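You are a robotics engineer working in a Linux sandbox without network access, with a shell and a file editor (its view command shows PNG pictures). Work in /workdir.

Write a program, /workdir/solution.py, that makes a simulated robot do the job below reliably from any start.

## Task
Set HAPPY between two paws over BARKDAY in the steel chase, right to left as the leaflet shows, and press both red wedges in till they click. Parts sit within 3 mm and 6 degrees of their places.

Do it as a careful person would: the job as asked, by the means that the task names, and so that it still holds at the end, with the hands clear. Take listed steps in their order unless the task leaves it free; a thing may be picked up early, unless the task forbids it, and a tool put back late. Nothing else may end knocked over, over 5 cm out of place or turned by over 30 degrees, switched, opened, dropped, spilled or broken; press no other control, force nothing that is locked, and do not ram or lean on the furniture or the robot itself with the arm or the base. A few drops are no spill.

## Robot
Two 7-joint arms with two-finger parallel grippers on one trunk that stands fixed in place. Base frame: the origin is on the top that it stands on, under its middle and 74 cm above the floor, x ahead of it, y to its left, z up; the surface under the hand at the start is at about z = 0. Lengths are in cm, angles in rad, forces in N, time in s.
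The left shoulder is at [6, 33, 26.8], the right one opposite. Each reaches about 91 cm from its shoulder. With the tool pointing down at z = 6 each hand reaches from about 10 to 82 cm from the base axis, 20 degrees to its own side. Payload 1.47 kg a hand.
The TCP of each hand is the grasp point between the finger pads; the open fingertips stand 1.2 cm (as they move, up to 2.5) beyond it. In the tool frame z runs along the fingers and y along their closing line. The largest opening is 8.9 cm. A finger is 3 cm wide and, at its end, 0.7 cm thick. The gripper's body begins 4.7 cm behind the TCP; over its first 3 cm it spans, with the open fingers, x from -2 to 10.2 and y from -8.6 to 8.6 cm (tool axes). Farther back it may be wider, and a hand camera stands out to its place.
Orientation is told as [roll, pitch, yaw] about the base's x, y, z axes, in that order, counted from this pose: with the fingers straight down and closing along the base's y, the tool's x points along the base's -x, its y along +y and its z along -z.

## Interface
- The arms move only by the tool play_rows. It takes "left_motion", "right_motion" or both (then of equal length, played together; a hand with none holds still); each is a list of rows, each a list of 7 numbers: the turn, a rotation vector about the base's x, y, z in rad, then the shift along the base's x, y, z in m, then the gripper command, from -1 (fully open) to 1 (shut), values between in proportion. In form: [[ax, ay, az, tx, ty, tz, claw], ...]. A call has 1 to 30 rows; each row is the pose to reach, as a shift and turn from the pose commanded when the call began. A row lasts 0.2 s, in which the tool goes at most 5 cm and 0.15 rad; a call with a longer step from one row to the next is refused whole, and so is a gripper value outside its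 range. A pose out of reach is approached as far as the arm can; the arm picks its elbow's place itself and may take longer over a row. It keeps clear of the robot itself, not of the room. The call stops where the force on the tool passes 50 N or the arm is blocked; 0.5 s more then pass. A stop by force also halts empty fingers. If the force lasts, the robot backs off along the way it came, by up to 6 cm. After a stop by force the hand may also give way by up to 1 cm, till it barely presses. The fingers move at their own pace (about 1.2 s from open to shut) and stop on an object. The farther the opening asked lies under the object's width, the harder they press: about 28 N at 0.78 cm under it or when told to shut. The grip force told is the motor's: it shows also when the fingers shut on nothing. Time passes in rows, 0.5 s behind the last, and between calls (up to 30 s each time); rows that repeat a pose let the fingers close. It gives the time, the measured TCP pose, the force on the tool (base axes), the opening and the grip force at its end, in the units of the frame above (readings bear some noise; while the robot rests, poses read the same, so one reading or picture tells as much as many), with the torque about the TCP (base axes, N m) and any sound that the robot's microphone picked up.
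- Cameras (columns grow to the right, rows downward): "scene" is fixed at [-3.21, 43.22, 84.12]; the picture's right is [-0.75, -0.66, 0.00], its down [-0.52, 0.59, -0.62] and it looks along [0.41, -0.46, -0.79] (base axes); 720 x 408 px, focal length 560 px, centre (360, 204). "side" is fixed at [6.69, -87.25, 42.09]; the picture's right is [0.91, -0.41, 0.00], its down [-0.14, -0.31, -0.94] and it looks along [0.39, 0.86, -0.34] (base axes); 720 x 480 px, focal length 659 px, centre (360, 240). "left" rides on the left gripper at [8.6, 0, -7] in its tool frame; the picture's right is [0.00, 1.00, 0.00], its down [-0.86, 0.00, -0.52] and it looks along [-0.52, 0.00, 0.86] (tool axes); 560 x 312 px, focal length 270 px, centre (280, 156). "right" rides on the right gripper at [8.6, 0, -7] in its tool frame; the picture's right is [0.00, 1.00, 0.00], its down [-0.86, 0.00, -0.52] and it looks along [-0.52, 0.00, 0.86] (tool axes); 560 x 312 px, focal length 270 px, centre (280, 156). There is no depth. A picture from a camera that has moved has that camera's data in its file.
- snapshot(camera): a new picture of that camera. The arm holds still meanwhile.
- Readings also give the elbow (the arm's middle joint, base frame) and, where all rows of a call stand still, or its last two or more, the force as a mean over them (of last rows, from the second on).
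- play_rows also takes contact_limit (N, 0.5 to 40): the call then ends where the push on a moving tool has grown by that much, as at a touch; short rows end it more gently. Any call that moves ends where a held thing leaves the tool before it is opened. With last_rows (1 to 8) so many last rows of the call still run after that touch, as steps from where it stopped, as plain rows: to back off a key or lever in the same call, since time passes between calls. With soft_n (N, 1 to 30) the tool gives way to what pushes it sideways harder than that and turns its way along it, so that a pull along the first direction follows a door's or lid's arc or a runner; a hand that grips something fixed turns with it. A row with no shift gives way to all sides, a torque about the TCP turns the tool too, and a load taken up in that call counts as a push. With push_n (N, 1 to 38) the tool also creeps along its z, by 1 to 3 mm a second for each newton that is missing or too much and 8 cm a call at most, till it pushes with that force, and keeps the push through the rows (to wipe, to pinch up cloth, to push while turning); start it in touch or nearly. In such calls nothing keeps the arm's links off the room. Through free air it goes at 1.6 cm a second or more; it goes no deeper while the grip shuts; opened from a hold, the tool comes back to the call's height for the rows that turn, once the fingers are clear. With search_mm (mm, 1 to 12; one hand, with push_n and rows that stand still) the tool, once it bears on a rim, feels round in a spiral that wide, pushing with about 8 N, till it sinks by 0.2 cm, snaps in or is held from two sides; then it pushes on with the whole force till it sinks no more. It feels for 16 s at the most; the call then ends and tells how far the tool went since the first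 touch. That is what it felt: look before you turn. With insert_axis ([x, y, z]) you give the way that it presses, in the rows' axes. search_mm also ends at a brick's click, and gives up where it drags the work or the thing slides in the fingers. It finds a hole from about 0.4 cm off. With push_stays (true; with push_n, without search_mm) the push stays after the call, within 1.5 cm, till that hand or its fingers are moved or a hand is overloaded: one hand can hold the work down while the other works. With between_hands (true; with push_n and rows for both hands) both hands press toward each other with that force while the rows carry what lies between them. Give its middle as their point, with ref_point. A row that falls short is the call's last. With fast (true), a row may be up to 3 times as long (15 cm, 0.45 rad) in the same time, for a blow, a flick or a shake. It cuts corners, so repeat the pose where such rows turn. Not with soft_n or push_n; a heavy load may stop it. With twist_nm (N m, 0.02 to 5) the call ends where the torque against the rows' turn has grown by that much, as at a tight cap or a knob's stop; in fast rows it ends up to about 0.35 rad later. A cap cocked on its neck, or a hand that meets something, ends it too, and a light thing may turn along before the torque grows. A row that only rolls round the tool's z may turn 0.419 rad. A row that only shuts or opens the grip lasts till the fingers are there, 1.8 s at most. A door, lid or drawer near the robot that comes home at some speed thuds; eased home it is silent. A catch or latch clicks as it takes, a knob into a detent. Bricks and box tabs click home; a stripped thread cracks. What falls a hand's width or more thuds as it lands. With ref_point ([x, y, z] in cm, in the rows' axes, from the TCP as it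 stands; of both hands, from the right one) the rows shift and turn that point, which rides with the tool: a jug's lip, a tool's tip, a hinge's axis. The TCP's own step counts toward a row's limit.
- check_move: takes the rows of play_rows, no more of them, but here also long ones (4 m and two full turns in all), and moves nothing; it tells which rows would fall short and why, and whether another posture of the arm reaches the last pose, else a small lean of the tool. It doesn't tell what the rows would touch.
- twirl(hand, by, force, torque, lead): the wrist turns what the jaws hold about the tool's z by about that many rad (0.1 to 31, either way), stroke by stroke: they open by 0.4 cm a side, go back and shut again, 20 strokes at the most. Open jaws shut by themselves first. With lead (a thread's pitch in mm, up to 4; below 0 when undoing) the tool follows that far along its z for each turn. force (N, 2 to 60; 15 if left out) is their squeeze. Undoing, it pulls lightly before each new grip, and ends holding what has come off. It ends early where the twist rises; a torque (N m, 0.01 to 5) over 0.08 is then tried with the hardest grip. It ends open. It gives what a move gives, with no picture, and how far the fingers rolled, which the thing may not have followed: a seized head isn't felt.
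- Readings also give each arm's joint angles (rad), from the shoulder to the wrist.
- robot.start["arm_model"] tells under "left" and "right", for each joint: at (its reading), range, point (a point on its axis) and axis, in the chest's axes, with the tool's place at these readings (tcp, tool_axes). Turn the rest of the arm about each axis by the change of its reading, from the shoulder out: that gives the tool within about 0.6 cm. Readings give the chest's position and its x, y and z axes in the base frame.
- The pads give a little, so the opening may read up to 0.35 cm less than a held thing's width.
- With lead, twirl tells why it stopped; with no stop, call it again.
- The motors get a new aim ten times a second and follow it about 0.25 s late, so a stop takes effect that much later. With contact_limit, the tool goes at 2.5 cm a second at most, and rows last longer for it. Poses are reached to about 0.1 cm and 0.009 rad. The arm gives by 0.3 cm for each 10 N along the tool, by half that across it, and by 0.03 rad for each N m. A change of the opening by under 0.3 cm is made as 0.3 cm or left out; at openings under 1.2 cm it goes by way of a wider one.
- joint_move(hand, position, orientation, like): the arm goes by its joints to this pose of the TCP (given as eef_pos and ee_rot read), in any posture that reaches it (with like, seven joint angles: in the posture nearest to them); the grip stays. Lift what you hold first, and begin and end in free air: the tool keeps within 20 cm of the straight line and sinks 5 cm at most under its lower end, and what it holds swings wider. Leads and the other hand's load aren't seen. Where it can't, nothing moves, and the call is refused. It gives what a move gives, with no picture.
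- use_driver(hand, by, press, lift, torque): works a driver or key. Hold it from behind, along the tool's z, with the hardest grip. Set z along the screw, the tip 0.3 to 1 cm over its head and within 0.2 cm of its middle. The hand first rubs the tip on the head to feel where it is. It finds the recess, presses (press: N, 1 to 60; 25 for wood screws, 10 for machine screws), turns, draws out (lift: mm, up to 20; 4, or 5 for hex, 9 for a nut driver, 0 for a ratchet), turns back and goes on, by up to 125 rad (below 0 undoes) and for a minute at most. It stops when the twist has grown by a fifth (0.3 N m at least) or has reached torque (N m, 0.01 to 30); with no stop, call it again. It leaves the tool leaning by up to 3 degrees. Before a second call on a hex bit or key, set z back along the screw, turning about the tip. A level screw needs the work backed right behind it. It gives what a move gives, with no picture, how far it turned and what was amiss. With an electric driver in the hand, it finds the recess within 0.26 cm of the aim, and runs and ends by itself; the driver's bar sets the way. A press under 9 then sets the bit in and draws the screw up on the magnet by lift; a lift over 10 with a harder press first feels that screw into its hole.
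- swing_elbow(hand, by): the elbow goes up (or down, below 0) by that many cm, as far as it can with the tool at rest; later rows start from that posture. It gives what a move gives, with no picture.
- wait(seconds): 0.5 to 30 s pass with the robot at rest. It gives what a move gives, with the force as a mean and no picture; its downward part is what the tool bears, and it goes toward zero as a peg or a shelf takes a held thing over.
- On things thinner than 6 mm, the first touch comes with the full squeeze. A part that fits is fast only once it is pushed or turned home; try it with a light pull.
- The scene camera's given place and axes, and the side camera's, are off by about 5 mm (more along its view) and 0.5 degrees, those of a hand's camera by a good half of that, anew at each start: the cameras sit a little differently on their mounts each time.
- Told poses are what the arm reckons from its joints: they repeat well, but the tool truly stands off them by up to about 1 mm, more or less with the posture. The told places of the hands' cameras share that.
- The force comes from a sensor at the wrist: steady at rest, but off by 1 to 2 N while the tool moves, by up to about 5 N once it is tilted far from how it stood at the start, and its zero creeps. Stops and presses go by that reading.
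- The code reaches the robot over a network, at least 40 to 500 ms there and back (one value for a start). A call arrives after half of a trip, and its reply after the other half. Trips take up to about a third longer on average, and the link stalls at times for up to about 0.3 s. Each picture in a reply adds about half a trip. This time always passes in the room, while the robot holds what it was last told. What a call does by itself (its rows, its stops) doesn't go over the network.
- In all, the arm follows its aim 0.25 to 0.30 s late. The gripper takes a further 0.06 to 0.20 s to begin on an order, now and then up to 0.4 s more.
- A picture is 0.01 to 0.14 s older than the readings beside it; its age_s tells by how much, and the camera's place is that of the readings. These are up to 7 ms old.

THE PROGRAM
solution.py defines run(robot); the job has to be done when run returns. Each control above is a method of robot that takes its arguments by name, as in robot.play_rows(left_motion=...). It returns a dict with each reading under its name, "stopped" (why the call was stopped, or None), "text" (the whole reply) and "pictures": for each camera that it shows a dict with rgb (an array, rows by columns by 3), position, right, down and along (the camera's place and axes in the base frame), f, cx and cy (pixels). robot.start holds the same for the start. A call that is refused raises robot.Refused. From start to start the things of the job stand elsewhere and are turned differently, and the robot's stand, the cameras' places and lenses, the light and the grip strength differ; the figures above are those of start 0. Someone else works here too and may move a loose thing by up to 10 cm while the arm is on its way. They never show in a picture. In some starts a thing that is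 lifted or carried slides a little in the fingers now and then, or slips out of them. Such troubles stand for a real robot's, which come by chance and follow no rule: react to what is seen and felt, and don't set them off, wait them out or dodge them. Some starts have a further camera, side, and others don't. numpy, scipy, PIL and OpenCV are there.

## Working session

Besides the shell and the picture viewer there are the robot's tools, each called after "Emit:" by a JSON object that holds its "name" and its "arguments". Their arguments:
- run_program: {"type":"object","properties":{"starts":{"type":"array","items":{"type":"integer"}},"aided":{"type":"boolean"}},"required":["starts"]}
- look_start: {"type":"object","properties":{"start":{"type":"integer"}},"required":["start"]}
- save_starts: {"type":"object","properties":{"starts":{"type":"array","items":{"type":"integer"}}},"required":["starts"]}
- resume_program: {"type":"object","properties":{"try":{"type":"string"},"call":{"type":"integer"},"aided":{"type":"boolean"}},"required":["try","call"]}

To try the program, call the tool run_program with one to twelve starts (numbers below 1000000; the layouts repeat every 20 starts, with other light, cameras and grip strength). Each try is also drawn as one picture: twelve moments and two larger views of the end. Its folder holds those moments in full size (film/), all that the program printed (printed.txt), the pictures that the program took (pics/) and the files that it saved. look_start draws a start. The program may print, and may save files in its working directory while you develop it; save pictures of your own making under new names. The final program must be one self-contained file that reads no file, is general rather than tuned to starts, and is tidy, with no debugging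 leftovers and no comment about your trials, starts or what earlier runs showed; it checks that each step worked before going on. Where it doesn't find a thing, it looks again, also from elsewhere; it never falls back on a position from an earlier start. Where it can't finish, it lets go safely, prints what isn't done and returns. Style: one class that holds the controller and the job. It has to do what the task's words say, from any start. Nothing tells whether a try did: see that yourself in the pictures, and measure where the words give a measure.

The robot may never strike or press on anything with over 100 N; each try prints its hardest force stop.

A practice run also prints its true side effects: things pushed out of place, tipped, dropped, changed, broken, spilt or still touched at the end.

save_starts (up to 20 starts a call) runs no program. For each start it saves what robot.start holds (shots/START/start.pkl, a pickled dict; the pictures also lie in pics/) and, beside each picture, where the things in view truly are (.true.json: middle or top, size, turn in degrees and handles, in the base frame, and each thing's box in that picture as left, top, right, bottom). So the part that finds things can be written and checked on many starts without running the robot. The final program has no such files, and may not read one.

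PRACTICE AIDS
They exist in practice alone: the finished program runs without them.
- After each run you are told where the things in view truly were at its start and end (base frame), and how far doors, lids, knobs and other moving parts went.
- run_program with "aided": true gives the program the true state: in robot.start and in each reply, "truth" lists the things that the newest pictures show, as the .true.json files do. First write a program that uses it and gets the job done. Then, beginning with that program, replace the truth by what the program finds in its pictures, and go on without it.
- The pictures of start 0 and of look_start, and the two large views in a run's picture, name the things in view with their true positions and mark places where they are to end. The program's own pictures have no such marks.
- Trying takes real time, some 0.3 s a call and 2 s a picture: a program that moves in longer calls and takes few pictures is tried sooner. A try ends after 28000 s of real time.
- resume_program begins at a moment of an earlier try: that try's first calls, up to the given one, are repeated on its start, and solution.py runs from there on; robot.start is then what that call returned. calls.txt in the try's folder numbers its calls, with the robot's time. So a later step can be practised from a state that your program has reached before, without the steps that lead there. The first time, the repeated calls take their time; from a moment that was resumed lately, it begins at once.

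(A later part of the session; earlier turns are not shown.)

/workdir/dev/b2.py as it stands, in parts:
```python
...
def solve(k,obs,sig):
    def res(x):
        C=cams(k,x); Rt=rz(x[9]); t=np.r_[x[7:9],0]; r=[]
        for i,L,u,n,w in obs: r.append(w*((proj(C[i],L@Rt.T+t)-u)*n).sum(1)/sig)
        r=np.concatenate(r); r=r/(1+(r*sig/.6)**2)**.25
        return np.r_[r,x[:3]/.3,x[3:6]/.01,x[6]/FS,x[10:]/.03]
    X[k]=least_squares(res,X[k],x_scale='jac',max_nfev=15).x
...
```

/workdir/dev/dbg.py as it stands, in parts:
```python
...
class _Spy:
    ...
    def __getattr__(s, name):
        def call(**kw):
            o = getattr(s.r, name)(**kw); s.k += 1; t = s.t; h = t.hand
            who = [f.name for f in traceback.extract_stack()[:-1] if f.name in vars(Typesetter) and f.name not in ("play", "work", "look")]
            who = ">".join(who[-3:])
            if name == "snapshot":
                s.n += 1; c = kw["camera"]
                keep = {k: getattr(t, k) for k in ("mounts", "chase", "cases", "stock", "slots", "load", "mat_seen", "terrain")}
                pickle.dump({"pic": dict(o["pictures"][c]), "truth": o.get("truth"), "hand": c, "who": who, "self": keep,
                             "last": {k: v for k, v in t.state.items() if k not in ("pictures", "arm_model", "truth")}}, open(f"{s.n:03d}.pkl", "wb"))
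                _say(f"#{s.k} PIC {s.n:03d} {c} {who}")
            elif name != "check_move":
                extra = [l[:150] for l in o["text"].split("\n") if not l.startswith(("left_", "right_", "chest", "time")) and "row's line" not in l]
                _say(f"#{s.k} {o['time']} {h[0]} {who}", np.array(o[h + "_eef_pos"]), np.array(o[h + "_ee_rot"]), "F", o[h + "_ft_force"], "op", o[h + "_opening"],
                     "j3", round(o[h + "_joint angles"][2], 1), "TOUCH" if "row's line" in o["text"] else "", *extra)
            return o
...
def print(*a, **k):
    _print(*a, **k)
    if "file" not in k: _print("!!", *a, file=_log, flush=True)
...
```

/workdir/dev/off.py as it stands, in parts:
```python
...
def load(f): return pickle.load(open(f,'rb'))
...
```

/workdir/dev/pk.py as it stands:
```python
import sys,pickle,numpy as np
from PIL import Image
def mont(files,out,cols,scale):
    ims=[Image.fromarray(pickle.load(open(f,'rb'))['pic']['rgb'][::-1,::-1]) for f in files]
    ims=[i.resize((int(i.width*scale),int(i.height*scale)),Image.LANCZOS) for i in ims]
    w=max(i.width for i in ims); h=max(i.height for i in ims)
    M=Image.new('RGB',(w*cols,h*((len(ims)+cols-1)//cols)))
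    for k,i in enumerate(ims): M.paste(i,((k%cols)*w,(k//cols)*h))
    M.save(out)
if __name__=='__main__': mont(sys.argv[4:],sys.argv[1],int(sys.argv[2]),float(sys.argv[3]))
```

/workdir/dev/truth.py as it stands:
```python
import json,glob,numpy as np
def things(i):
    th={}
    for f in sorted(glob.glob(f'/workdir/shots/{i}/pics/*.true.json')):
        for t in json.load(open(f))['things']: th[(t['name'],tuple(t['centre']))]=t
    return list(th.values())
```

View /workdir/tmp/a.png

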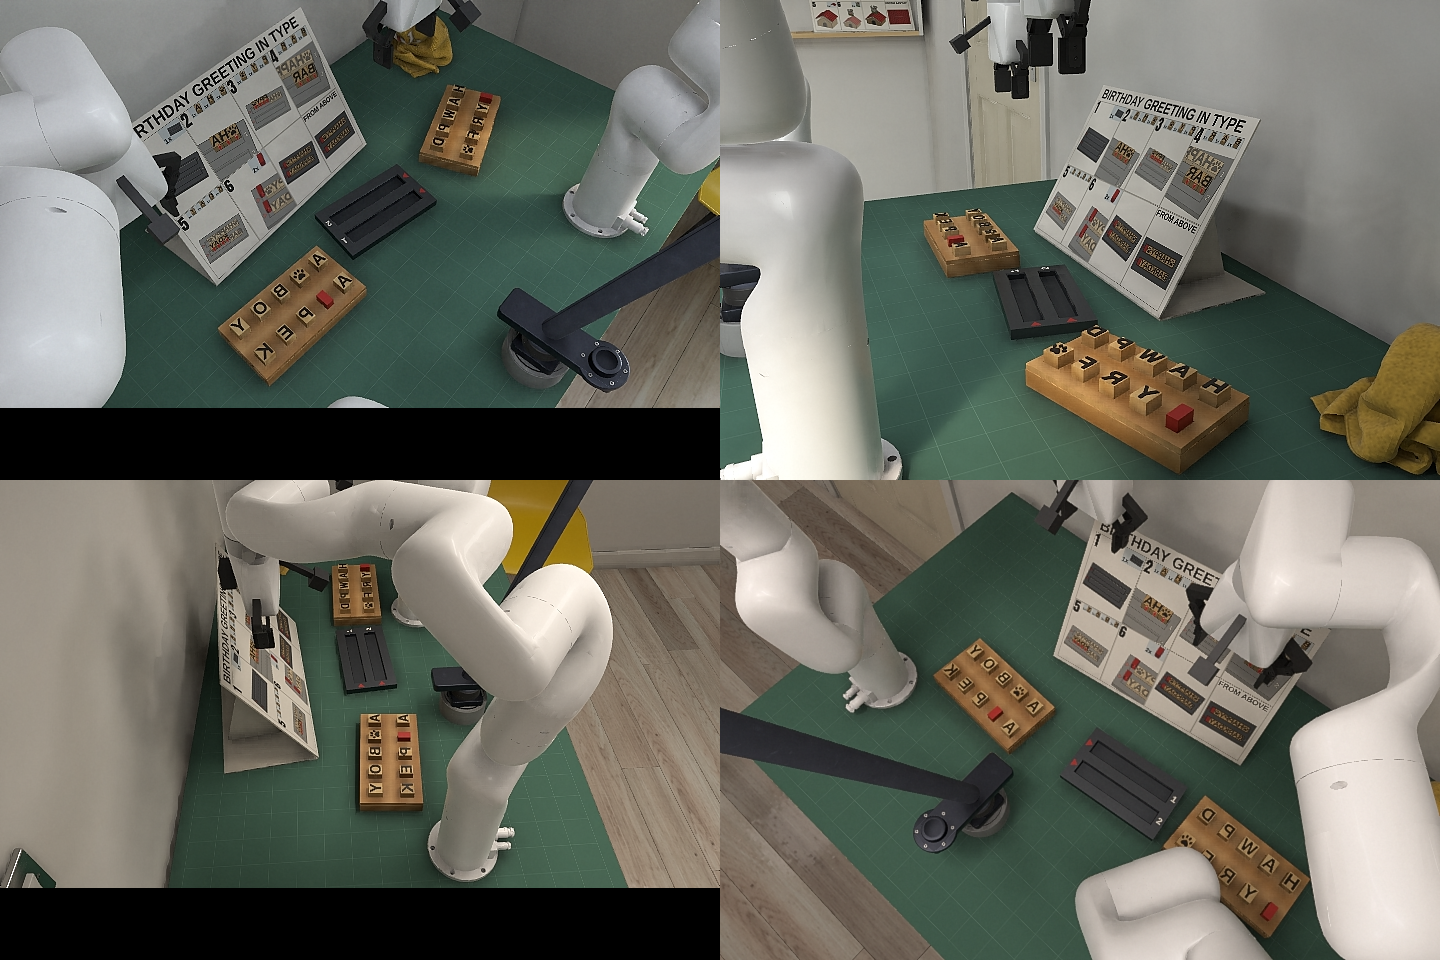

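```bash
cd /workdir; export PYTHONPATH=dev:$PYTHONPATH; python3 - <<'E'
from off import *
def ray(p,u):
    d=np.array(p['right'])*(u[0]-p['cx'])/p['f']+np.array(p['down'])*(u[1]-p['cy'])/p['f']+np.array(p['along']); return np.array(p['position']),d/np.linalg.norm(d)
def tri(i,a,b):
    P=load(f'shots/{i}/start.pkl')['pictures']; A=0;B=0
    for c,u in (('scene',a),('side',b)):
        o,d=ray(P[c],u); M=np.eye(3)-np.outer(d,d); A=A+M; B=B+M@o
    return np.linalg.solve(A,B)
def ground(i,c,u):
    o,d=ray(load(f'shots/{i}/start.pkl')['pictures'][c],u); return o-d*o[2]/d[2]
print(tri(0,(302,9),(539,119)),tri(0,(367,147),(441,318)),tri(0,(217,284),(313,229)))
print('wall0',ground(0,'side',(505,255)),ground(0,'side',(640,330)), 'base', ground(0,'side',(546,293)))
print(tri(12,(319,277),(334,177)),tri(12,(219,203),(374,28)),ground(12,'side',(520,285)),'wall',ground(12,'scene',(165,400)),ground(12,'scene',(205,240)))
for i in range(20):
    s=load(f'shots/{i}/start.pkl'); print(i,s['left_eef_pos'],s['right_eef_pos'])
E
grep -v "^joints" runs/011_start12/log.txt | cut -c1-130 | head -90 | grep -v "chase \["
```

```text
[ 64.49 -16.97  26.71] [ 49.77 -17.89   0.71] [47.   23.62  1.18]
wall0 [74.56  0.38  0.  ] [ 74.37 -30.28   0.  ] base [ 70.64 -15.38   0.  ]
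[31.8  10.86  1.49] [46.85 13.81 27.99] [ 37.73 -30.34   0.  ] wall [59.46 34.48  0.  ] [57.05 -1.62 -0.  ]
0 [46.2, 31.58, 26.03] [37.45, -11.48, 34.82]
1 [42.18, 33.84, 30.06] [46.11, -4.56, 34.35]
2 [45.78, 6.39, 24.69] [41.36, -29.75, 25.3]
3 [37.29, 32.55, 30.01] [39.07, -2.8, 28.14]
4 [45.28, 9.53, 28.23] [49.38, -33.84, 25.67]
5 [37.72, 10.51, 30.71] [40.64, -22.16, 29.5]
6 [42.51, 18.34, 25.5] [42.02, -19.42, 27.95]
7 [38.12, 31.57, 33.4] [46.25, -1.95, 26.84]
8 [46.56, 37.68, 30.92] [44.9, -10.92, 27.07]
9 [42.91, 36.09, 28.13] [45.86, -6.02, 25.51]
10 [40.48, 22.49, 28.96] [38.19, -8.44, 30.91]
11 [37.66, 10.79, 33.7] [35.47, -16.6, 34.32]
12 [38.47, 7.39, 34.4] [33.21, -20.76, 35.04]
13 [53.24, 4.8, 26.13] [13.77, -72.3, 31.02]
14 [43.89, 37.5, 30.26] [46.22, -2.27, 26.61]
15 [45.1, 21.44, 25.97] [41.95, -19.61, 30.9]
16 [35.59, 29.59, 35.04] [38.98, -3.52, 31.29]
17 [44.94, 10.82, 24.98] [47.66, -27.45, 24.46]
18 [46.55, 21.8, 26.16] [43.54, -15.62, 24.77]
19 [42.58, 25.69, 31.95] [44.51, -12.68, 24.75]
#1 1.8 l wake>straight [31.11 13.16 34.41] [-0. -0.  0.] F [0.0, -0.2, 0.1] op 8.88 j3 -0.0  left joints allow a turn about the to
#2 3.2 r wake>straight [ 33.21 -20.76  35.04] [ 0. -0. -0.] F [0.0, 0.0, 0.0] op 8.88 j3 -0.4  right joints allow a turn about the
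#3 7.1 l wake>reset_posture [27.94 44.94 29.96] [-0.    0.   -2.64] F [-0.2, -0.7, 0.1] op 8.88 j3 -0.0 
#4 11.0 r wake>reset_posture [ 27.87 -44.97  29.98] [-0.    0.    2.64] F [-0.1, 0.2, 0.0] op 8.88 j3 -0.0 
#5 12.1 r survey>set_opening [ 27.89 -44.95  30.  ] [-0.    0.    2.64] F [-0.1, 0.2, 0.0] op 8.88 j3 -0.0  right joints allow a t
#6 18.1 r survey>travel [ 32.7  -24.19  35.3 ] [-0.    0.24 -1.23] F [-0.1, 0.0, 0.0] op 8.88 j3 -0.2  right joints allow a turn a
#7 21.9 r survey>travel [ 27.95 -13.01  38.02] [0.   0.35 0.  ] F [0.2, -0.1, 0.2] op 8.88 j3 -0.2  right joints allow a turn abou
#8 PIC 001 right survey
#9 28.6 r use>park>travel [ 32.53 -35.17  32.69] [-0.    0.12 -2.41] F [0.1, 0.0, 0.1] op 8.88 j3 -0.1  right joints allow a turn 
#10 32.3 r use>park>travel [ 27.92 -45.03  30.01] [-0.    0.    2.64] F [0.1, -0.1, 0.1] op 8.88 j3 -0.0  right joints allow a tur
#11 33.5 l survey>set_opening [27.95 44.95 30.01] [-0.    0.   -2.64] F [-0.1, -0.3, 0.0] op 8.88 j3 -0.0  left joints allow a tur
#12 39.5 l survey>travel [32.73 24.13 35.26] [-0.    0.23  1.23] F [-0.2, 0.1, 0.3] op 8.88 j3 -0.2  left joints allow a turn abou
#13 43.2 l survey>travel [27.98 13.04 38.  ] [-0.    0.35  0.  ] F [-0.2, -0.4, 0.1] op 8.88 j3 -0.2  left joints allow a turn abo
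#14 PIC 002 left survey
   survey [ 20.5  -15.83   0.   -84.  ] [array([ 17.5,  13.5,   0. , -93. ]), array([ 21.17, -40.17,   0.  , -90.  ])]
#15 49.3 l calibrate>set_opening [27.99 13.05 37.99] [-0.    0.35  0.  ] F [-0.1, -0.4, 0.2] op 3.95 j3 -0.2  left joints allow a 
#16 53.6 l calibrate>view_of>travel [ 25.21 -19.65  16.39] [ 0.    0.31 -0.68] F [0.2, 0.2, 0.1] op 3.95 j3 0.1  left joints allow
#17 PIC 003 left calibrate>view_of
#18 57.8 l calibrate>view_of>travel [ 26.71 -19.43   9.45] [0.   0.31 0.32] F [-0.1, -0.3, 0.7] op 3.95 j3 -0.0  left joints allow
#19 PIC 004 left calibrate>view_of
#20 61.9 l calibrate>view_of>travel [ 22.16 -10.18  18.41] [-0.    0.31  1.32] F [-0.1, -0.3, 0.6] op 3.95 j3 -0.1  left joints al
#21 PIC 005 left calibrate>view_of
#22 66.2 l calibrate>view_of>travel [ 16.37 -16.76   9.42] [-0.    0.31  2.42] F [0.2, -0.3, 0.2] op 3.95 j3 -0.1  left joints all
#23 PIC 006 left calibrate>view_of
#24 70.7 l calibrate>view_of>travel [ 18.9  -16.17  17.56] [ 0.    0.   -2.87] F [-0.1, -0.2, 0.0] op 3.95 j3 -0.1  left joints al
#25 PIC 007 left calibrate>view_of
#26 74.8 l calibrate>view_of>travel [ 18.38 -14.43  10.87] [-0.    0.   -1.87] F [0.1, -0.1, 0.2] op 3.95 j3 -0.1  left joints all
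#27 PIC 008 left calibrate>view_of
   mount True [-0.   -0.15 -0.58]
#28 82.1 l use>park>travel [36.53 35.26 25.59] [ 0.01 -0.   -2.46] F [0.1, 0.1, 0.4] op 3.95 j3 -0.7  left joints allow a turn abo
#29 85.0 l use>park>travel [27.93 44.96 30.02] [ 0.    0.   -2.64] F [0.2, -0.5, 0.0] op 3.95 j3 -0.6  left joints allow a turn ab
#30 87.4 l use>park>reset_posture [27.91 44.95 29.98] [ 0.    0.   -2.64] F [0.1, 0.0, 0.6] op 3.95 j3 -0.0 
#31 89.5 r calibrate>set_opening [ 27.94 -45.02  30.02] [-0.    0.    2.64] F [0.0, -0.1, -0.1] op 4.0 j3 -0.0  right joints allow
#32 95.5 r calibrate>view_of>travel [ 28.28 -27.01  16.96] [ 0.    0.   -0.96] F [0.0, 0.0, 0.0] op 4.0 j3 -0.2  right joints allo
#33 99.1 r calibrate>view_of>travel [ 24.01 -20.08  10.92] [0.   0.   0.28] F [-0.2, -0.1, 0.0] op 4.0 j3 -0.3  right joints allow
#34 PIC 009 right calibrate>view_of
#35 103.6 r calibrate>view_of>travel [ 24.87 -20.03  16.44] [ 0.    0.31 -0.71] F [0.0, -0.1, -0.1] op 4.0 j3 -0.4  right joints a
#36 PIC 010 right calibrate>view_of
#37 108.0 r calibrate>view_of>travel [ 19.15 -14.41  10.94] [ 0.    0.   -1.71] F [-0.1, -0.1, 0.0] op 4.0 j3 0.3  right joints al
#38 PIC 011 right calibrate>view_of
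#39 112.3 r calibrate>view_of>travel [ 19.52 -15.88  19.48] [-0.    0.   -2.82] F [-0.2, 0.1, -0.1] op 4.0 j3 0.4  right joints al
#40 PIC 012 right calibrate>view_of
#41 117.4 r calibrate>view_of>travel [ 16.04 -16.63   9.39] [0.   0.31 2.47] F [-0.1, 0.0, -0.1] op 4.0 j3 0.6  right joints allow
#42 PIC 013 right calibrate>view_of
#43 121.4 r calibrate>view_of>travel [21.21 -9.62 16.46] [0.   0.31 1.47] F [0.0, -0.2, -0.1] op 4.0 j3 0.8  right joints allow a 
#44 PIC 014 right calibrate>view_of
   mount True [ 0.15 -0.07  0.25]
#45 127.7 r read_case>view_of>travel [ 19.88 -40.21  20.51] [0.   0.   3.14] F [0.0, 0.0, 0.0] op 4.0 j3 -0.5  right joints allow 
#46 PIC 015 right take_stock>read_case>view_of
   case D:0.95 P:0.88 W:0.89 A:0.93 H:0.93 paw:0.92 F:0.93 R:0.87 Y:0.95 wedge:0.84
#47 131.2 r use>park>travel [ 27.95 -45.    30.  ] [ 0.   -0.01  2.64] F [0.1, 0.0, -0.1] op 4.0 j3 -0.5  right joints allow a tur
#48 133.2 r use>park>reset_posture [ 27.96 -45.01  30.02] [0.   0.   2.64] F [-0.1, 0.0, -0.1] op 4.0 j3 -0.0 
#49 137.8 l read_case>view_of>travel [11.43 13.85 19.46] [-0.    0.31  3.09] F [0.2, -0.4, 0.1] op 3.95 j3 0.8  left joints allow 
#50 PIC 016 left take_stock>read_case>view_of
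   case Y:0.94 O:0.91 B:0.90 paw:0.89 A:0.92 K:0.88 E:0.89 P:0.84 wedge:0.98 A:0.94
== PLAN paw left from [ 20.     9.35   3.56 -93.44] up [0. 0. 1.] width 2.52 goal None
#51 144.0 l advance>pick>travel [20.08  9.78 10.45] [ 0.   -0.    1.51] F [-0.1, -0.1, 0.5] op 3.56 j3 0.8  left joints allow a tu
#52 PIC 017 left advance>pick
   spot ('paw', 0.91, 0.65, array([ 0.02,  0.03,  0.  , -0.31]))
#53 146.3 l advance>pick>travel [20.02  9.84  8.28] [ 0.  -0.   1.5] F [0.3, -0.1, 0.5] op 3.56 j3 0.8  left joints allow a turn a
#54 149.7 l feed>shift>straight [20.    9.83  6.03] [ 0.  -0.   1.5] F [0.2, -0.1, 0.8] op 3.56 j3 0.9  left joints allow a turn a
   feed left 0.0
#55 151.2 l advance>pick>set_opening [20.02  9.81  6.05] [ 0.  -0.   1.5] F [1.3, -0.2, 1.0] op 2.52 j3 0.9  left joints allow a t
#56 153.2 l advance>pick>straight [20.02  9.85 10.51] [ 0.  -0.   1.5] F [0.5, -0.2, 0.6] op 2.52 j3 0.8  left joints allow a turn
#57 157.0 l advance>insert>travel [ 23.33 -22.09  10.48] [-0.    0.    1.66] F [0.5, 0.0, 0.0] op 2.52 j3 0.8  left joints allow a
#58 PIC 018 left advance>insert
```

```bash
cd /workdir; export PYTHONPATH=dev:$PYTHONPATH; sed -i 's/if not l.startswith(("left_", "right_", "chest", "time")) and/if not l.startswith(("left_", "right_", "chest", "time")) and "joints allow" not in l and/' dev/dbg.py
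c(){ sed -E 's/ (left|right) joints allow a turn[^]]*\]//g' "$1" | cut -c1-${2:-150}; }
c runs/011_start3/log.txt 330 | grep -v "^ *File\|^    " | tail -22; echo; c runs/011_start3/log.txt | grep PLAN; echo; c runs/011_start12/log.txt | grep PLAN; echo;  c runs/011_start5/log.txt 200| grep -v "^ *File\|^    " | tail -26
python3 - <<'E'
from off import *
def ray(p,u):
    d=np.array(p['right'])*(u[0]-p['cx'])/p['f']+np.array(p['down'])*(u[1]-p['cy'])/p['f']+np.array(p['along']); return np.array(p['position']),d/np.linalg.norm(d)
def ground(i,c,u):
    o,d=ray(load(f'shots/{i}/start.pkl')['pictures'][c],u); return o-d*o[2]/d[2]
print([ground(0,'scene',u) for u in ((452,14),(540,55),(620,95),(425,60))])
print([ground(3,'scene',u) for u in ((400,25),(600,120),(690,178))])
E
```

```text
#230 PIC 045 left advance>pick
   spot ('R', 0.91, 0.99, array([-0.11, -0.11,  0.  , -0.09]))
#231 539.5 l advance>pick>travel [ 21.79 -31.15   8.17] [-0.    0.21  1.29] F [0.0, -0.1, 0.1] op 3.72 j3 0.6 
#232 542.8 l feed>shift>straight [ 21.81 -31.15   5.97] [-0.    0.21  1.29] F [-0.2, 0.0, 0.2] op 3.72 j3 0.6 
   feed left 0.0
#233 544.5 l advance>pick>set_opening [ 21.82 -31.16   5.98] [-0.    0.21  1.29] F [-0.4, -0.2, 0.4] op 2.52 j3 0.6 
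#234 546.4 l advance>pick>straight [ 21.84 -31.14  10.51] [0.   0.21 1.3 ] F [-0.3, -0.2, -0.1] op 2.52 j3 0.6 
#235 548.7 l advance>put_down>travel [ 16.18 -17.47  10.47] [0.   0.21 1.3 ] F [-0.2, -0.4, -0.1] op 2.52 j3 0.8 
#236 550.4 l advance>put_down>straight [ 16.08 -17.51   5.07] [0.   0.21 1.3 ] F [-0.2, -0.4, 0.2] op 2.52 j3 0.7 
#237 553.3 l feed>shift>straight [ 16.16 -17.61   3.56] [0.   0.21 1.3 ] F [0.2, -0.2, 0.8] op 2.52 j3 0.6 TOUCH
   feed left 0.5
#238 554.8 l put_down>release>set_opening [ 16.16 -17.61   3.55] [0.   0.21 1.3 ] F [-0.4, -0.2, 0.3] op 3.44 j3 0.6 
#239 556.9 l put_down>release>straight [ 16.11 -17.52  10.5 ] [0.   0.21 1.3 ] F [-0.1, -0.2, 0.2] op 3.44 j3 0.8 
== PLAN R left from [  16.    -18.      1.17 -105.56] up [-0.  0.  1.] width 2.52 goal None
#240 560.3 l advance>pick>travel [ 16.12 -17.49  10.52] [0.   0.14 2.34] F [0.0, -0.4, 0.1] op 3.72 j3 0.5  left hand out of reach, approached as far as the arm can: row 12 (row 12: the arm would meet the other arm; short by 0.0 cm and 0.122 rad)
Traceback (most recent call last):
RuntimeError: the arm fell short

!! ENDED: RuntimeError: the arm fell short | open 7
#241 PIC 046 left 
#242 PIC 047 scene 
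#243 PIC 048 side 

== PLAN paw left from [  26.13   19.64    3.56 -126.47] up [0. 0. 1.] width 2.52 goal None
== PLAN H right from [  25.35  -41.51    3.56 -105.55] up [0. 0. 1.] width 2.52 goal [  16.    -18.      1.17 -105.55]
== PLAN H left from [  16.    -18.      1.17 -105.55] up [-0.  0.  1.] width 2.52 goal None
== PLAN A left from [  23.62   16.27    3.56 -126.79] up [0. 0. 1.] width 2.52 goal None
== PLAN P right from [  23.82   26.61    3.56 -125.73] up [0. 0. 1.] width 2.52 goal None
== PLAN P right from [  28.71  -29.32    3.56 -105.55] up [0. 0. 1.] width 2.52 goal None
== PLAN Y left from [  33.64   29.75    3.56 -126.68] up [0. 0. 1.] width 2.52 goal None
== PLAN paw left from [  24.05  -23.67    3.56 -105.49] up [0. 0. 1.] width 2.52 goal None
== PLAN B left from [  28.63   23.01    3.56 -126.38] up [0. 0. 1.] width 2.52 goal None
== PLAN A right from [  18.8    19.84    3.56 -126.66] up [0. 0. 1.] width 2.52 goal None
== PLAN R left from [  21.8   -31.76    3.56 -105.56] up [0. 0. 1.] width 2.52 goal [  16.    -18.      1.17 -105.56]
== PLAN R left from [  16.    -18.      1.17 -105.56] up [-0.  0.  1.] width 2.52 goal None

== PLAN paw left from [ 20.     9.35   3.56 -93.44] up [0. 0. 1.] width 2.52 goal None
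== PLAN H right from [ 24.19 -47.67   3.56 -90.48] up [0. 0. 1.] width 2.52 goal [ 31.   -27.     1.17 -90.48]
== PLAN H left from [ 31.   -27.     1.17 -90.48] up [-0.  0.  1.] width 2.52 goal None

== PLAN P left from [ 25.75  13.82   3.56 -91.56] up [0. 0. 1.] width 2.52 goal None
#104 245.4 r use>park>travel [ 27.99 -44.96  30.04] [-0.01 -0.    2.64] F [-0.1, -0.2, -0.1] op 3.44 j3 0.1 
#105 250.7 l advance>pick>travel [25.69 14.5  10.43] [-0.    0.    1.54] F [-0.1, -0.1, 0.0] op 3.72 j3 0.0 
#106 PIC 026 left advance>pick
   spot ('P', 0.92, 0.65, array([ 0.02, -0.02,  0.  , -0.25]))
#107 252.6 l advance>pick>travel [25.74 14.6   8.24] [-0.    0.    1.54] F [0.1, 0.0, -0.1] op 3.72 j3 0.0 
#108 255.8 l feed>shift>straight [25.74 14.54  6.06] [-0.    0.    1.54] F [0.1, 0.1, -0.1] op 3.72 j3 0.0 
   feed left 0.0
#109 257.4 l advance>pick>set_opening [25.74 14.54  6.07] [-0.    0.    1.54] F [0.1, 0.0, 0.1] op 2.52 j3 0.0 
#110 259.1 l advance>pick>straight [25.77 14.56 10.57] [-0.    0.    1.54] F [-0.1, 0.2, -0.2] op 2.52 j3 0.0 
#111 265.0 l advance>insert>travel [ 31.69 -10.15  10.48] [ 0.   -0.   -2.22] F [0.0, 0.0, 0.1] op 2.52 j3 0.3 
#112 PIC 027 left advance>insert
   chase [ 0.11 -0.12  0.    0.21]
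#113 267.0 l advance>insert>travel [ 29.74 -12.91   8.91] [ 0.   -0.   -2.22] F [-0.1, 0.0, -0.3] op 2.52 j3 0.3 
#114 268.2 l advance>insert>straight [ 29.74 -12.9    7.27] [ 0.   -0.   -2.22] F [-0.3, 0.0, 0.2] op 2.52 j3 0.3 
#115 271.7 l feed>shift>straight [ 29.74 -12.92   5.15] [-0.   -0.   -2.22] F [-0.3, 0.3, 0.1] op 2.52 j3 0.3 TOUCH
#116 272.9 l feed>shift>straight [ 29.74 -12.94   5.17] [-0.   -0.   -2.22] F [-0.3, 0.0, -0.1] op 2.52 j3 0.3 
#117 274.3 l feed>shift>straight [ 29.69 -12.94   5.12] [-0.   -0.   -2.22] F [-1.5, 0.4, 0.9] op 2.52 j3 0.3 TOUCH
   feed left 1.15
Traceback (most recent call last):
RuntimeError: the P does not go into the channel

!! ENDED: RuntimeError: the P does not go into the channel | open 13
#118 PIC 028 left 
#119 PIC 029 scene 
#120 PIC 030 side 
[array([ 64.09, -68.23,   0.  ]), array([ 38.29, -68.45,   0.  ]), array([ 17.45, -67.77,   0.  ]), array([ 57.76, -48.58,   0.  ])]
[array([ 68.87, -65.02,   0.  ]), array([  6.65, -68.38,   0.  ]), array([-16.81, -64.95,   0.  ])]
```

```bash
cd /workdir; export PYTHONPATH=dev:$PYTHONPATH; c(){ sed -E 's/ (left|right) joints allow a turn[^]]*\]//g' "$1" | cut -c1-${2:-150}; }
for s in 5 1 2 17 3; do echo == $s; c runs/011_start$s/log.txt | awk '/PLAN/{printf "\n%s %s: ",$3,$4} /^   chase \[/{printf "ch %s %s %s %s | ",$2,$3,$4,$5 $6} /feed left/{printf "f%s ",$3} /^   spot/{$1="";printf "%s | ",$0}' | sed -E "s/array//g; s/ +/ /g" | tail -n +2 | cut -c1-200; echo; done
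python3 dev/pk.py tmp/a.png 2 1.5 runs/011_start5/02[4678].pkl
```

```text
== 5
paw left: ('paw', 0.91, 0.69, ([-0.01, -0.01, 0. , -0.11])) | f0.0 ch [ 0.06 -0.11 0.0.16] | f0.4 f0.66 ('paw', 0.87, 1.0, ([ 0. , -0.09, 0. , 0.28])) | 
H right: ('H', 0.92, 1.0, ([-0.02, -0.01, 0. , 0.05])) | f0.0 ch [-0.09 0.12 0. -0.18] | f0.44 f0.69 ('H', 0.87, 1.0, ([-0. , -0.02, 0. , -0.12])) | 
A right: ('A', 0.94, 0.89, ([-0.13, -0.14, 0. , 1.61])) | f0.0 ch [-0.01 -0.02 0. 0.03] | f0.45 f0.68 ('A', 0.9, 0.97, ([0.02, 0.03, 0. , 0.68])) | 
P left: ('P', 0.92, 0.65, ([ 0.02, -0.02, 0. , -0.25])) | f0.0 ch [ 0.11 -0.12 0.0.21] | f1.15 

== 1
paw left: ('paw', 0.91, 1.0, ([ 0.06, 0.01, 0. , -0.12])) | f0.0 ch [ 0.2 -0.04 0.0.41] | f0.45 f0.77 ('paw', 0.87, 1.0, ([-0. , -0.04, 0. , 0.27])) | 
H right: ('H', 0.92, 1.0, ([-0.06, -0.01, 0. , 0.26])) | f0.0 ch [-0.13 0.02 0. -0.34] | f0.4 f0.82 ('H', 0.92, 1.0, ([-0.02, -0. , 0. , 0.03])) | 
A left: ('A', 0.92, 0.98, ([ 0.05, -0.04, 0. , -0.15])) | f0.0 ch [ 0.14 -0.01 0.0.3 | f0.42 f0.79 ('A', 0.89, 0.98, ([ 0. , -0.03, -0. , 0.16])) | 
P left: ('P', 0.94, 0.95, ([ 0.01, -0.01, 0. , 1.39])) | f0.0 ch [0. 0. 0. 0.] | f0.41 f0.78 ('P', 0.91, 1.0, ([-0.02, 0.02, -0. , 0.06])) | 
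P right: ('P', 0.91, 1.0, ([-0.01, -0.05, 0. , 0.18])) | f0.0 ch [-0.19 0.05 0. -0.37] | f0.42 f0.7 ('P', 0.86, 1.0, ([ 0.04, -0.02, 0. , -0.09])) | 
Y left: ('Y', 0.93, 0.98, ([ 0.09, 0. , 0. , -0.02])) | f0.0 ch [ 0.17 -0.06 0.0.36] | f0.42 f0.71 ('Y', 0.9, 0.98, ([ 0.03, -0.03, 0. , -0.57])) | 
paw right: ('paw', 0.92, 1.0, ([-0.03, -0.07, 0. , -0.38])) | f0.0 ch [-0.13 0.01 0. -0.26] | f0.37 f0.66 ('paw', 0.92, 1.0, ([-0.06, -0.03, 0. , -0.37])) | 
B left: ('B', 0.9, 1.0, ([ 0.06, -0.03, 0. , 0.31])) | f0.0 ch [0.12 0.01 0. 0.18] | f0.4 f0.79 ('B', 0.85, 1.0, ([0.05, 0.01, 0. , 0.45])) | 
A left: ('A', 0.92, 0.95, ([ 0.04, -0.03, 0. , 0.55])) | f0.0 ch [0.02 0.02 0. 0.04] | f0.47 f0.79 ('A', 0.91, 0.97, ([-0. , -0.07, 0. , 0.45])) | 
R right: ('R', 0.92, 0.93, ([-0.02, -0.08, 0. , -0.68])) | f0.0 ch [-0.1 -0.11 0. -0.63] | f0.38 f0.79 ('R', 0.93, 1.0, ([-0.05, 0.03, -0. , -0.04])) | 
K left: ('K', 0.93, 0.97, ([0.08, 0.01, 0. , 0.11])) | f0.0 ch [0.06 0.07 0. 0.63] | f0.42 f0.76 ('K', 0.89, 0.97, ([ 0.03, -0.02, 0. , 0.36])) | 
D right: ('D', 0.94, 1.0, ([-0.05, -0.08, 0. , -1.03])) | f0.0 ch [-0.07 -0.07 0. -0.57] | f0.36 f0.73 ('D', 0.93, 1.0, ([-0.04, 0.05, 0. , 0.71])) | 
A right: ('A', 0.93, 0.98, ([-0.04, -0.09, 0. , -0.2 ])) | f0.0 ch [ 0.01 0. 0.-0.01] | f0.39 f0.75 ('A', 0.92, 0.98, ([-0.03, 0.03, -0. , -0.5 ])) | 
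Y right: ('Y', 0.92, 1.0, ([-0.03, -0.09, 0. , -0.36])) | f0.0 ch [-0.01 -0.07 0. -0.21] | f0.33 f0.66 ('Y', 0.93, 1.0, ([-0.04, 0.02, -0. , -0.35])) | 
wedge left: ('wedge', 0.71, 1.0, ([ 0.04, -0. , 0. , 0.79])) | f0.0 ch [0.1 0.13 0. 0.87] | f0.52 ('wedge', 0.88, 0.77, ([-0.09, 0.05, 0. , 0.43])) | ch [-0.02 0.05 0. -0.05] | f0.51 
wedge right: ('wedge', 0.74, 1.0, ([ 0.03, -0.07, 0. , -0.54])) | f0.0 ch [-0.1 -0.04 0. -0.22] | f0.55 ('wedge', 0.88, 0.94, ([-0.1 , -0.01, 0. , -0.03])) | ch [-0.02 0.03 0. -0.13] | f0.48 

== 2
paw left: ('paw', 0.91, 1.0, ([0.01, 0. , 0. , 0.12])) | f0.0 ch [ 0.15 -0.18 0.0.04] | f0.4 f0.86 ('paw', 0.9, 1.0, ([-0. , -0.02, 0. , -0.07])) | 
H right: ('H', 0.91, 1.0, ([ 0.03, -0.01, 0. , -0.09])) | f0.0 ch [-0.07 0.18 0. -0.1] | f0.35 f0.69 ('H', 0.88, 1.0, ([-0.04, 0.04, 0. , -0.09])) | 
A right: ('A', 0.91, 0.97, ([ 0.26, 0.06, 0. , -0.7 ])) | f0.0 ch [-0.03 -0.03 0. -0.01] | f0.43 f0.66 ('A', 0.91, 0.98, ([ 0.01, 0.02, 0. , -0.53])) | 
P right: ('P', 0.9, 0.98, ([ 0.31, 0.03, 0. , -0.7 ])) | f0.0 ch [0.01 0.03 0. 0.02] | f0.42 f0.58 ('P', 0.91, 1.0, ([-0.07, -0.03, 0. , -1.49])) | 
P right: ('P', 0.89, 0.98, ([ 0.08, -0.02, 0. , -0.26])) | f0.0 ch [ 0.01 -0. 0.-0.05] | f0.41 f0.65 ('P', 0.91, 0.97, ([-0.05, 0.01, 0. , -0.79])) | 
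Y right: ('Y', 0.93, 1.0, ([0.26, 0.07, 0. , 0.19])) | f0.0 ch [-0.01 0. 0. 0.08] | f0.39 f0.59 ('Y', 0.92, 0.98, ([-0.01, 0.02, 0. , -0.11])) | 
paw right: ('paw', 0.88, 1.0, ([ 0.04, -0.01, 0. , -0.21])) | f0.0 ch [-0. -0.02 0. -0.1] | f0.39 f0.6 ('paw', 0.89, 1.0, ([-0.02, 0. , -0. , 0.13])) | 
B right: ('B', 0.87, 1.0, ([ 0.25, 0.06, 0. , -0.37])) | f0.0 ch [-0.01 0.03 0. 0.09] | f0.4 f0.76 ('B', 0.85, 1.0, ([-0. , 0.02, -0. , -0.08])) | 
A right: ('A', 0.89, 0.98, ([ 0.24, 0.07, 0. , -0.42])) | f0.0 ch [ 0.01 -0.02 0.-0.1 | f0.39 f0.71 ('A', 0.91, 0.98, ([-0. , -0.01, -0. , -0.2 ])) | 
R right: ('R', 0.91, 0.99, ([ 0.04, 0. , 0. , -0.23])) | f0.0 ch [-0.01 0.03 0. 0.06] | f0.41 f0.69 ('R', 0.92, 1.0, ([-0.01, 0. , -0. , 0.23])) | 
K right: ('K', 0.91, 0.97, ([0.28, 0.09, 0. , 0.08])) | f0.0 ch [ 0. -0. 0.0.02] | f0.4 f0.67 ('K', 0.89, 0.99, ([-0.05, 0.03, -0. , -0.48])) | 
D right: ('D', 0.91, 1.0, ([ 0.09, 0.03, 0. , -0.73])) | f0.0 ch [ 0.02 -0.01 0.-0.04] | f0.4 f0.66 ('D', 0.9, 1.0, ([-0.03, -0.02, -0. , 0.11])) | 
A right: ('A', 0.91, 0.98, ([0.04, 0.02, 0. , 0.16])) | f0.0 ch [ 0.01 -0.02 0.-0.07] | f0.39 f0.65 ('A', 0.9, 0.98, ([-0.04, 0.02, 0. , -0.36])) | 
Y right: ('Y', 0.9, 0.98, ([ 0.03, 0.01, 0. , -0.31])) | f0.0 ch [-0.03 -0. 0. 0.07] | f0.49 f0.59 ('Y', 0.92, 1.0, ([-0.07, -0.02, 0. , -0.81])) | 
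wedge right: None | 

== 17
paw right: ('paw', 0.87, 0.91, ([-0.15, -0.12, 0. , -0.12])) | f0.0 ch [ 0.05 -0. 0.-0.01] | f0.41 f0.85 ('paw', 0.83, 0.72, ([-0. , -0.1 , 0. , 0.56])) | 
H right: ('H', 0.87, 0.88, ([ 0.04, -0.07, 0. , 0.38])) | f0.0 ch [-0. -0. 0. -0.15] | f0.38 f0.83 ('H', 0.85, 0.97, ([ 0.01, -0.02, 0. , -0.15])) | 
A right: ('A', 0.86, 0.95, ([-0.1 , -0.16, 0. , 0.04])) | f0.0 ch [-0.01 0.02 0. 0.08] | f0.47 f0.75 ('A', 0.87, 0.75, ([-0. , 0.01, -0. , -0.59])) | 
P right: ('P', 0.91, 0.98, ([-0.11, -0.2 , 0. , 0.17])) | f0.0 ch [-0. -0.01 0. 0.03] | f0.42 f0.8 ('P', 0.85, 0.77, ([ 0.04, -0.07, 0. , -0.09])) | 
P right: ('P', 0.88, 0.69, ([ 0.02, -0.03, 0. , 0.88])) | f0.0 ch [ 0.01 0.01 0.-0.09] | f0.39 f0.72 ('P', 0.83, 0.84, ([-0.07, -0.08, 0. , 1.8 ])) | 
Y right: ('Y', 0.9, 0.98, ([-0.1 , -0.19, 0. , 0.74])) | f0.0 ch [-0.02 0.03 0. 0.12] | f0.39 f0.67 ('Y', 0.83, 0.84, ([ 0. , -0.01, 0. , -0.65])) | 
paw right: ('paw', 0.87, 0.68, ([-0.02, -0.03, 0. , 0.26])) | f0.0 ch [ 0.02 -0.04 0.-0.09] | f0.4 f0.69 ('paw', 0.82, 0.73, ([-0.03, -0.02, 0. , -2.73])) | 
B right: ('B', 0.88, 1.0, ([-0.11, -0.19, 0. , -0.93])) | f0.0 ch [-0.03 0.01 0. 0.17] | f0.43 f0.76 ('B', 0.78, 0.88, ([ 0.03, -0.04, 0. , 0.3 ])) | 
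A right: ('A', 0.83, 0.95, ([-0.08, -0.2 , 0. , -0.9 ])) | f0.0 ch [ 0.01 -0. 0.0. | f0.43 f0.77 ('A', 0.89, 0.75, ([-0.04, 0. , 0. , 0.67])) | 
R right: ('R', 0.89, 0.72, ([ 0.07, -0.1 , 0. , -2.53])) | f0.0 ch [ 0. -0.01 0.-0.17] | f0.39 f0.75 ('R', 0.87, 0.77, ([-0.05, -0.08, 0. , 0.55])) | 
K right: ('K', 0.9, 0.97, ([-0.09, -0.18, 0. , -0.26])) | f0.0 ch [ 0.01 -0.01 0.0.09] | f0.44 f0.77 ('K', 0.87, 0.81, ([-0.07, 0.01, 0. , 0.44])) | 
D right: ('D', 0.88, 0.86, ([ 0.09, -0.1 , 0. , 1.59])) | f0.0 ch [-0.03 0.03 0. 0.11] | f0.44 f0.75 ('D', 0.86, 0.92, ([ 0.01, -0.05, 0. , 0.01])) | 
A right: ('A', 0.88, 0.69, ([ 0.09, -0.18, 0. , -1.73])) | f0.0 ch [ 0.02 -0.03 0.-0.03] | f0.37 f0.66 ('A', 0.86, 0.75, ([ 0.04, 0.01, 0. , -0.8 ])) | 
Y right: ('Y', 0.89, 0.92, ([ 0.05, -0.23, 0. , 0.5 ])) | f0.0 ch [0.01 0.04 0. 0.13] | f0.41 f0.59 ('Y', 0.84, 0.8, ([ 0. , -0.03, -0. , 0.43])) | 
wedge right: None | 

== 3
paw left: ('paw', 0.91, 0.97, ([-0.01, -0.03, 0. , -0.21])) | f0.0 ch [-0.15 -0.08 0. -0.23] | f0.68 f0.71 ('paw', 0.89, 1.0, ([-0. , -0.01, 0. , 0. ])) | 
H right: ('H', 0.79, 0.97, ([0.05, 0. , 0. , 0.08])) | f0.0 f0.5 
H left: ('H', 0.85, 0.97, ([-0.2 , -0.07, 0. , -0.23])) | f0.0 ch [-0.02 -0.04 0. -0.13] | f0.73 f0.9 ('H', 0.89, 1.0, ([-0.03, 0.06, -0. , 0.06])) | 
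A left: ('A', 0.92, 0.97, ([-0.04, -0.05, 0. , 0.34])) | f0.0 ch [0.01 0.03 0. 0.12] | f0.4 f0.79 ('A', 0.92, 0.97, ([ 0.01, 0.04, -0. , -0.08])) | 
P right: ('P', 0.91, 0.98, ([ 0.08, 0.15, 0. , -0.78])) | f0.0 ch [0.2 0.08 0. 0.09] | f0.38 f0.81 ('P', 0.88, 1.0, ([-0.02, 0.06, -0. , 0.16])) | 
P right: ('P', 0.88, 1.0, ([0.02, 0.01, 0. , 0.27])) | f0.0 ch [ 0. 0.01 0.-0.06] | f0.53 f0.74 ('P', 0.88, 1.0, ([-0.03, 0.06, -0. , 0.77])) | 
Y left: ('Y', 0.93, 1.0, ([ 0.04, -0.05, 0. , -0.6 ])) | f0.0 ch [-0.19 -0.08 0. 0.01] | f0.38 f0.65 ('Y', 0.89, 0.98, ([ 0.01, 0.03, -0. , -0.28])) | 
paw left: ('paw', 0.91, 1.0, ([-0.1 , -0.14, 0. , -0.26])) | f0.0 ch [-0. -0.02 0. -0.06] | f0.38 f0.64 ('paw', 0.88, 0.97, ([ 0.01, 0.01, -0. , 0.07])) | 
B left: ('B', 0.9, 1.0, ([-0.01, -0.02, 0. , -0.36])) | f0.0 ch [0.01 0.04 0. 0.13] | f0.57 f0.79 ('B', 0.86, 1.0, ([ 0.01, -0.01, -0. , 0.13])) | 
A right: ('A', 0.89, 0.97, ([ 0.03, 0.16, 0. , -0.03])) | f0.0 ch [0.17 0.07 0. 0.02] | f0.42 f0.86 ('A', 0.94, 0.98, ([-0.03, 0.05, -0. , -0.13])) | 
R left: ('R', 0.91, 0.99, ([-0.11, -0.11, 0. , -0.09])) | f0.0 f0.5 
R left: 
```

View /workdir/tmp/a.png

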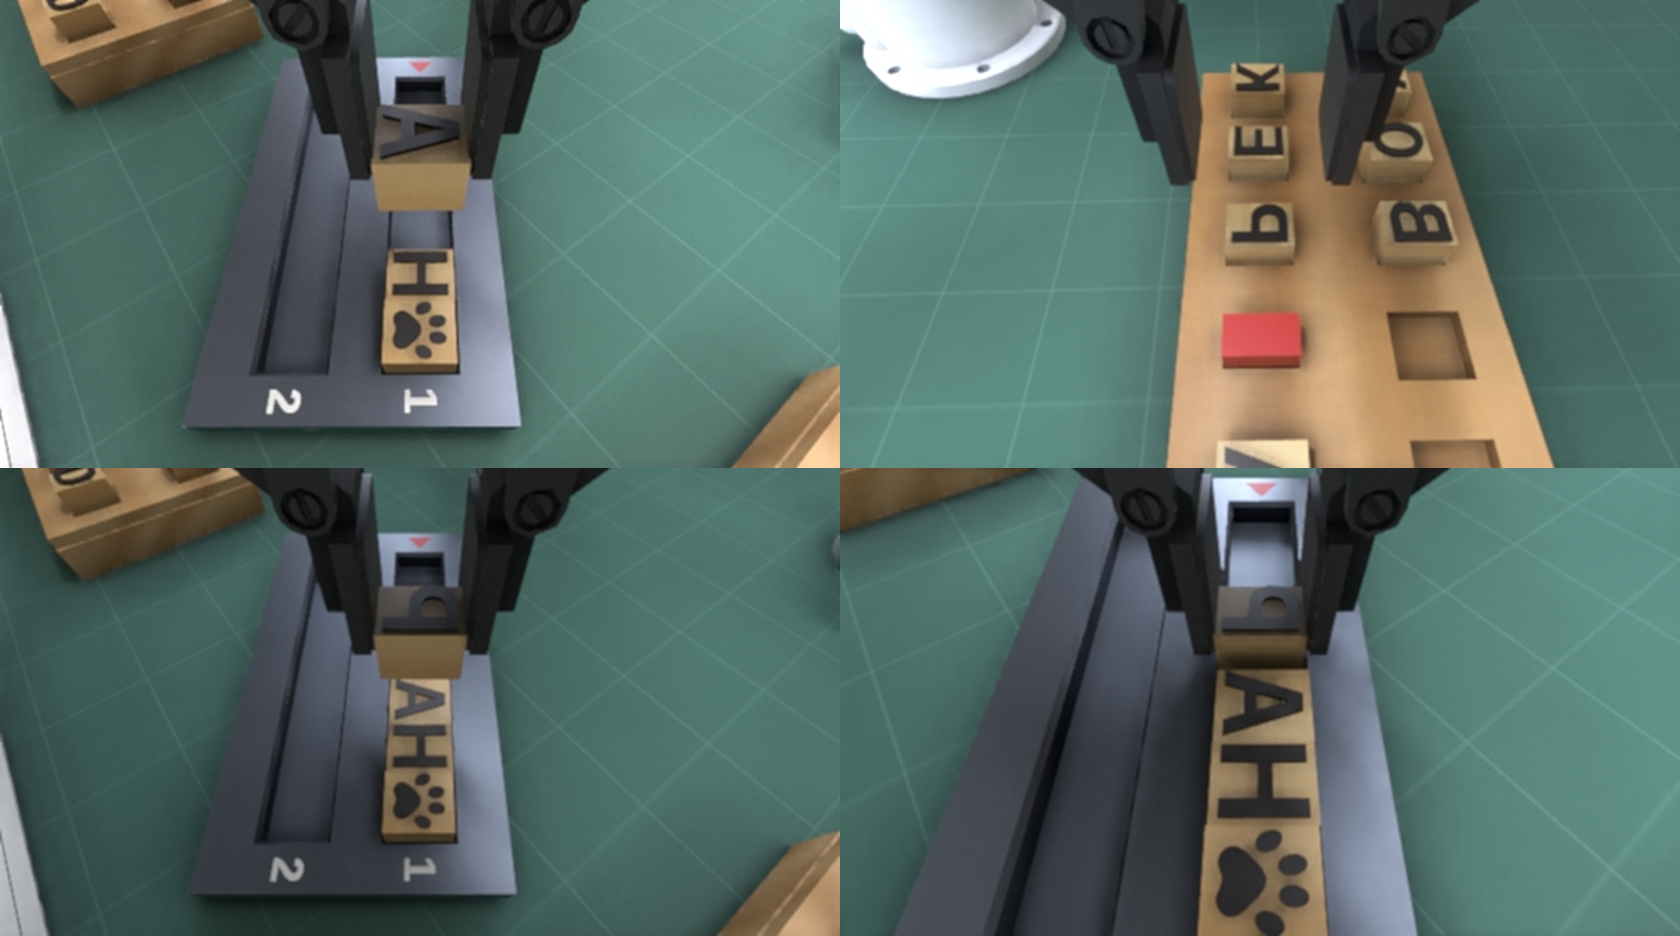

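```bash
cd /workdir; export PYTHONPATH=dev:$PYTHONPATH; for s in 2 17 1; do grep PIC runs/011_start$s/log.txt | tail -9 | tr '\n' ';'; echo; done; python3 - <<'E'
from off import *
import subprocess
fs=[]
for s in (2,17):
    f=[f for f in sorted(glob.glob(f'runs/011_start{s}/*.pkl')) if load(f)['who'].endswith('pick')][-1]; fs.append(f)
f1=sorted(glob.glob('runs/011_start1/*.pkl')); fs+=f1[-8:-4]
print(fs)
from pk import mont
mont(fs,'tmp/a.png',3,1.1)
E
```

```text
#256 PIC 054 right advance>insert;#264 PIC 055 right advance>insert;#266 PIC 056 right advance>pick;#272 PIC 057 right advance>insert;#280 PIC 058 right advance>insert;#282 PIC 059 right advance>pick;#283 PIC 060 right ;#284 PIC 061 scene ;#285 PIC 062 side ;
#254 PIC 054 right advance>insert;#262 PIC 055 right advance>insert;#264 PIC 056 right advance>pick;#270 PIC 057 right advance>insert;#278 PIC 058 right advance>insert;#280 PIC 059 right advance>pick;#281 PIC 060 right ;#282 PIC 061 scene ;#283 PIC 062 side ;
#294 PIC 058 right advance>insert;#298 PIC 059 left advance>pick;#304 PIC 060 left advance>insert;#310 PIC 061 left advance>insert;#312 PIC 062 left lock>find_chase>view_of;#331 PIC 063 right advance>pick;#337 PIC 064 right advance>insert;#343 PIC 065 right advance>insert;#345 PIC 066 right lock>find_chase>view_of;
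['runs/011_start2/059.pkl', 'runs/011_start17/059.pkl', 'runs/011_start1/059.pkl', 'runs/011_start1/060.pkl', 'runs/011_start1/061.pkl', 'runs/011_start1/062.pkl']
```

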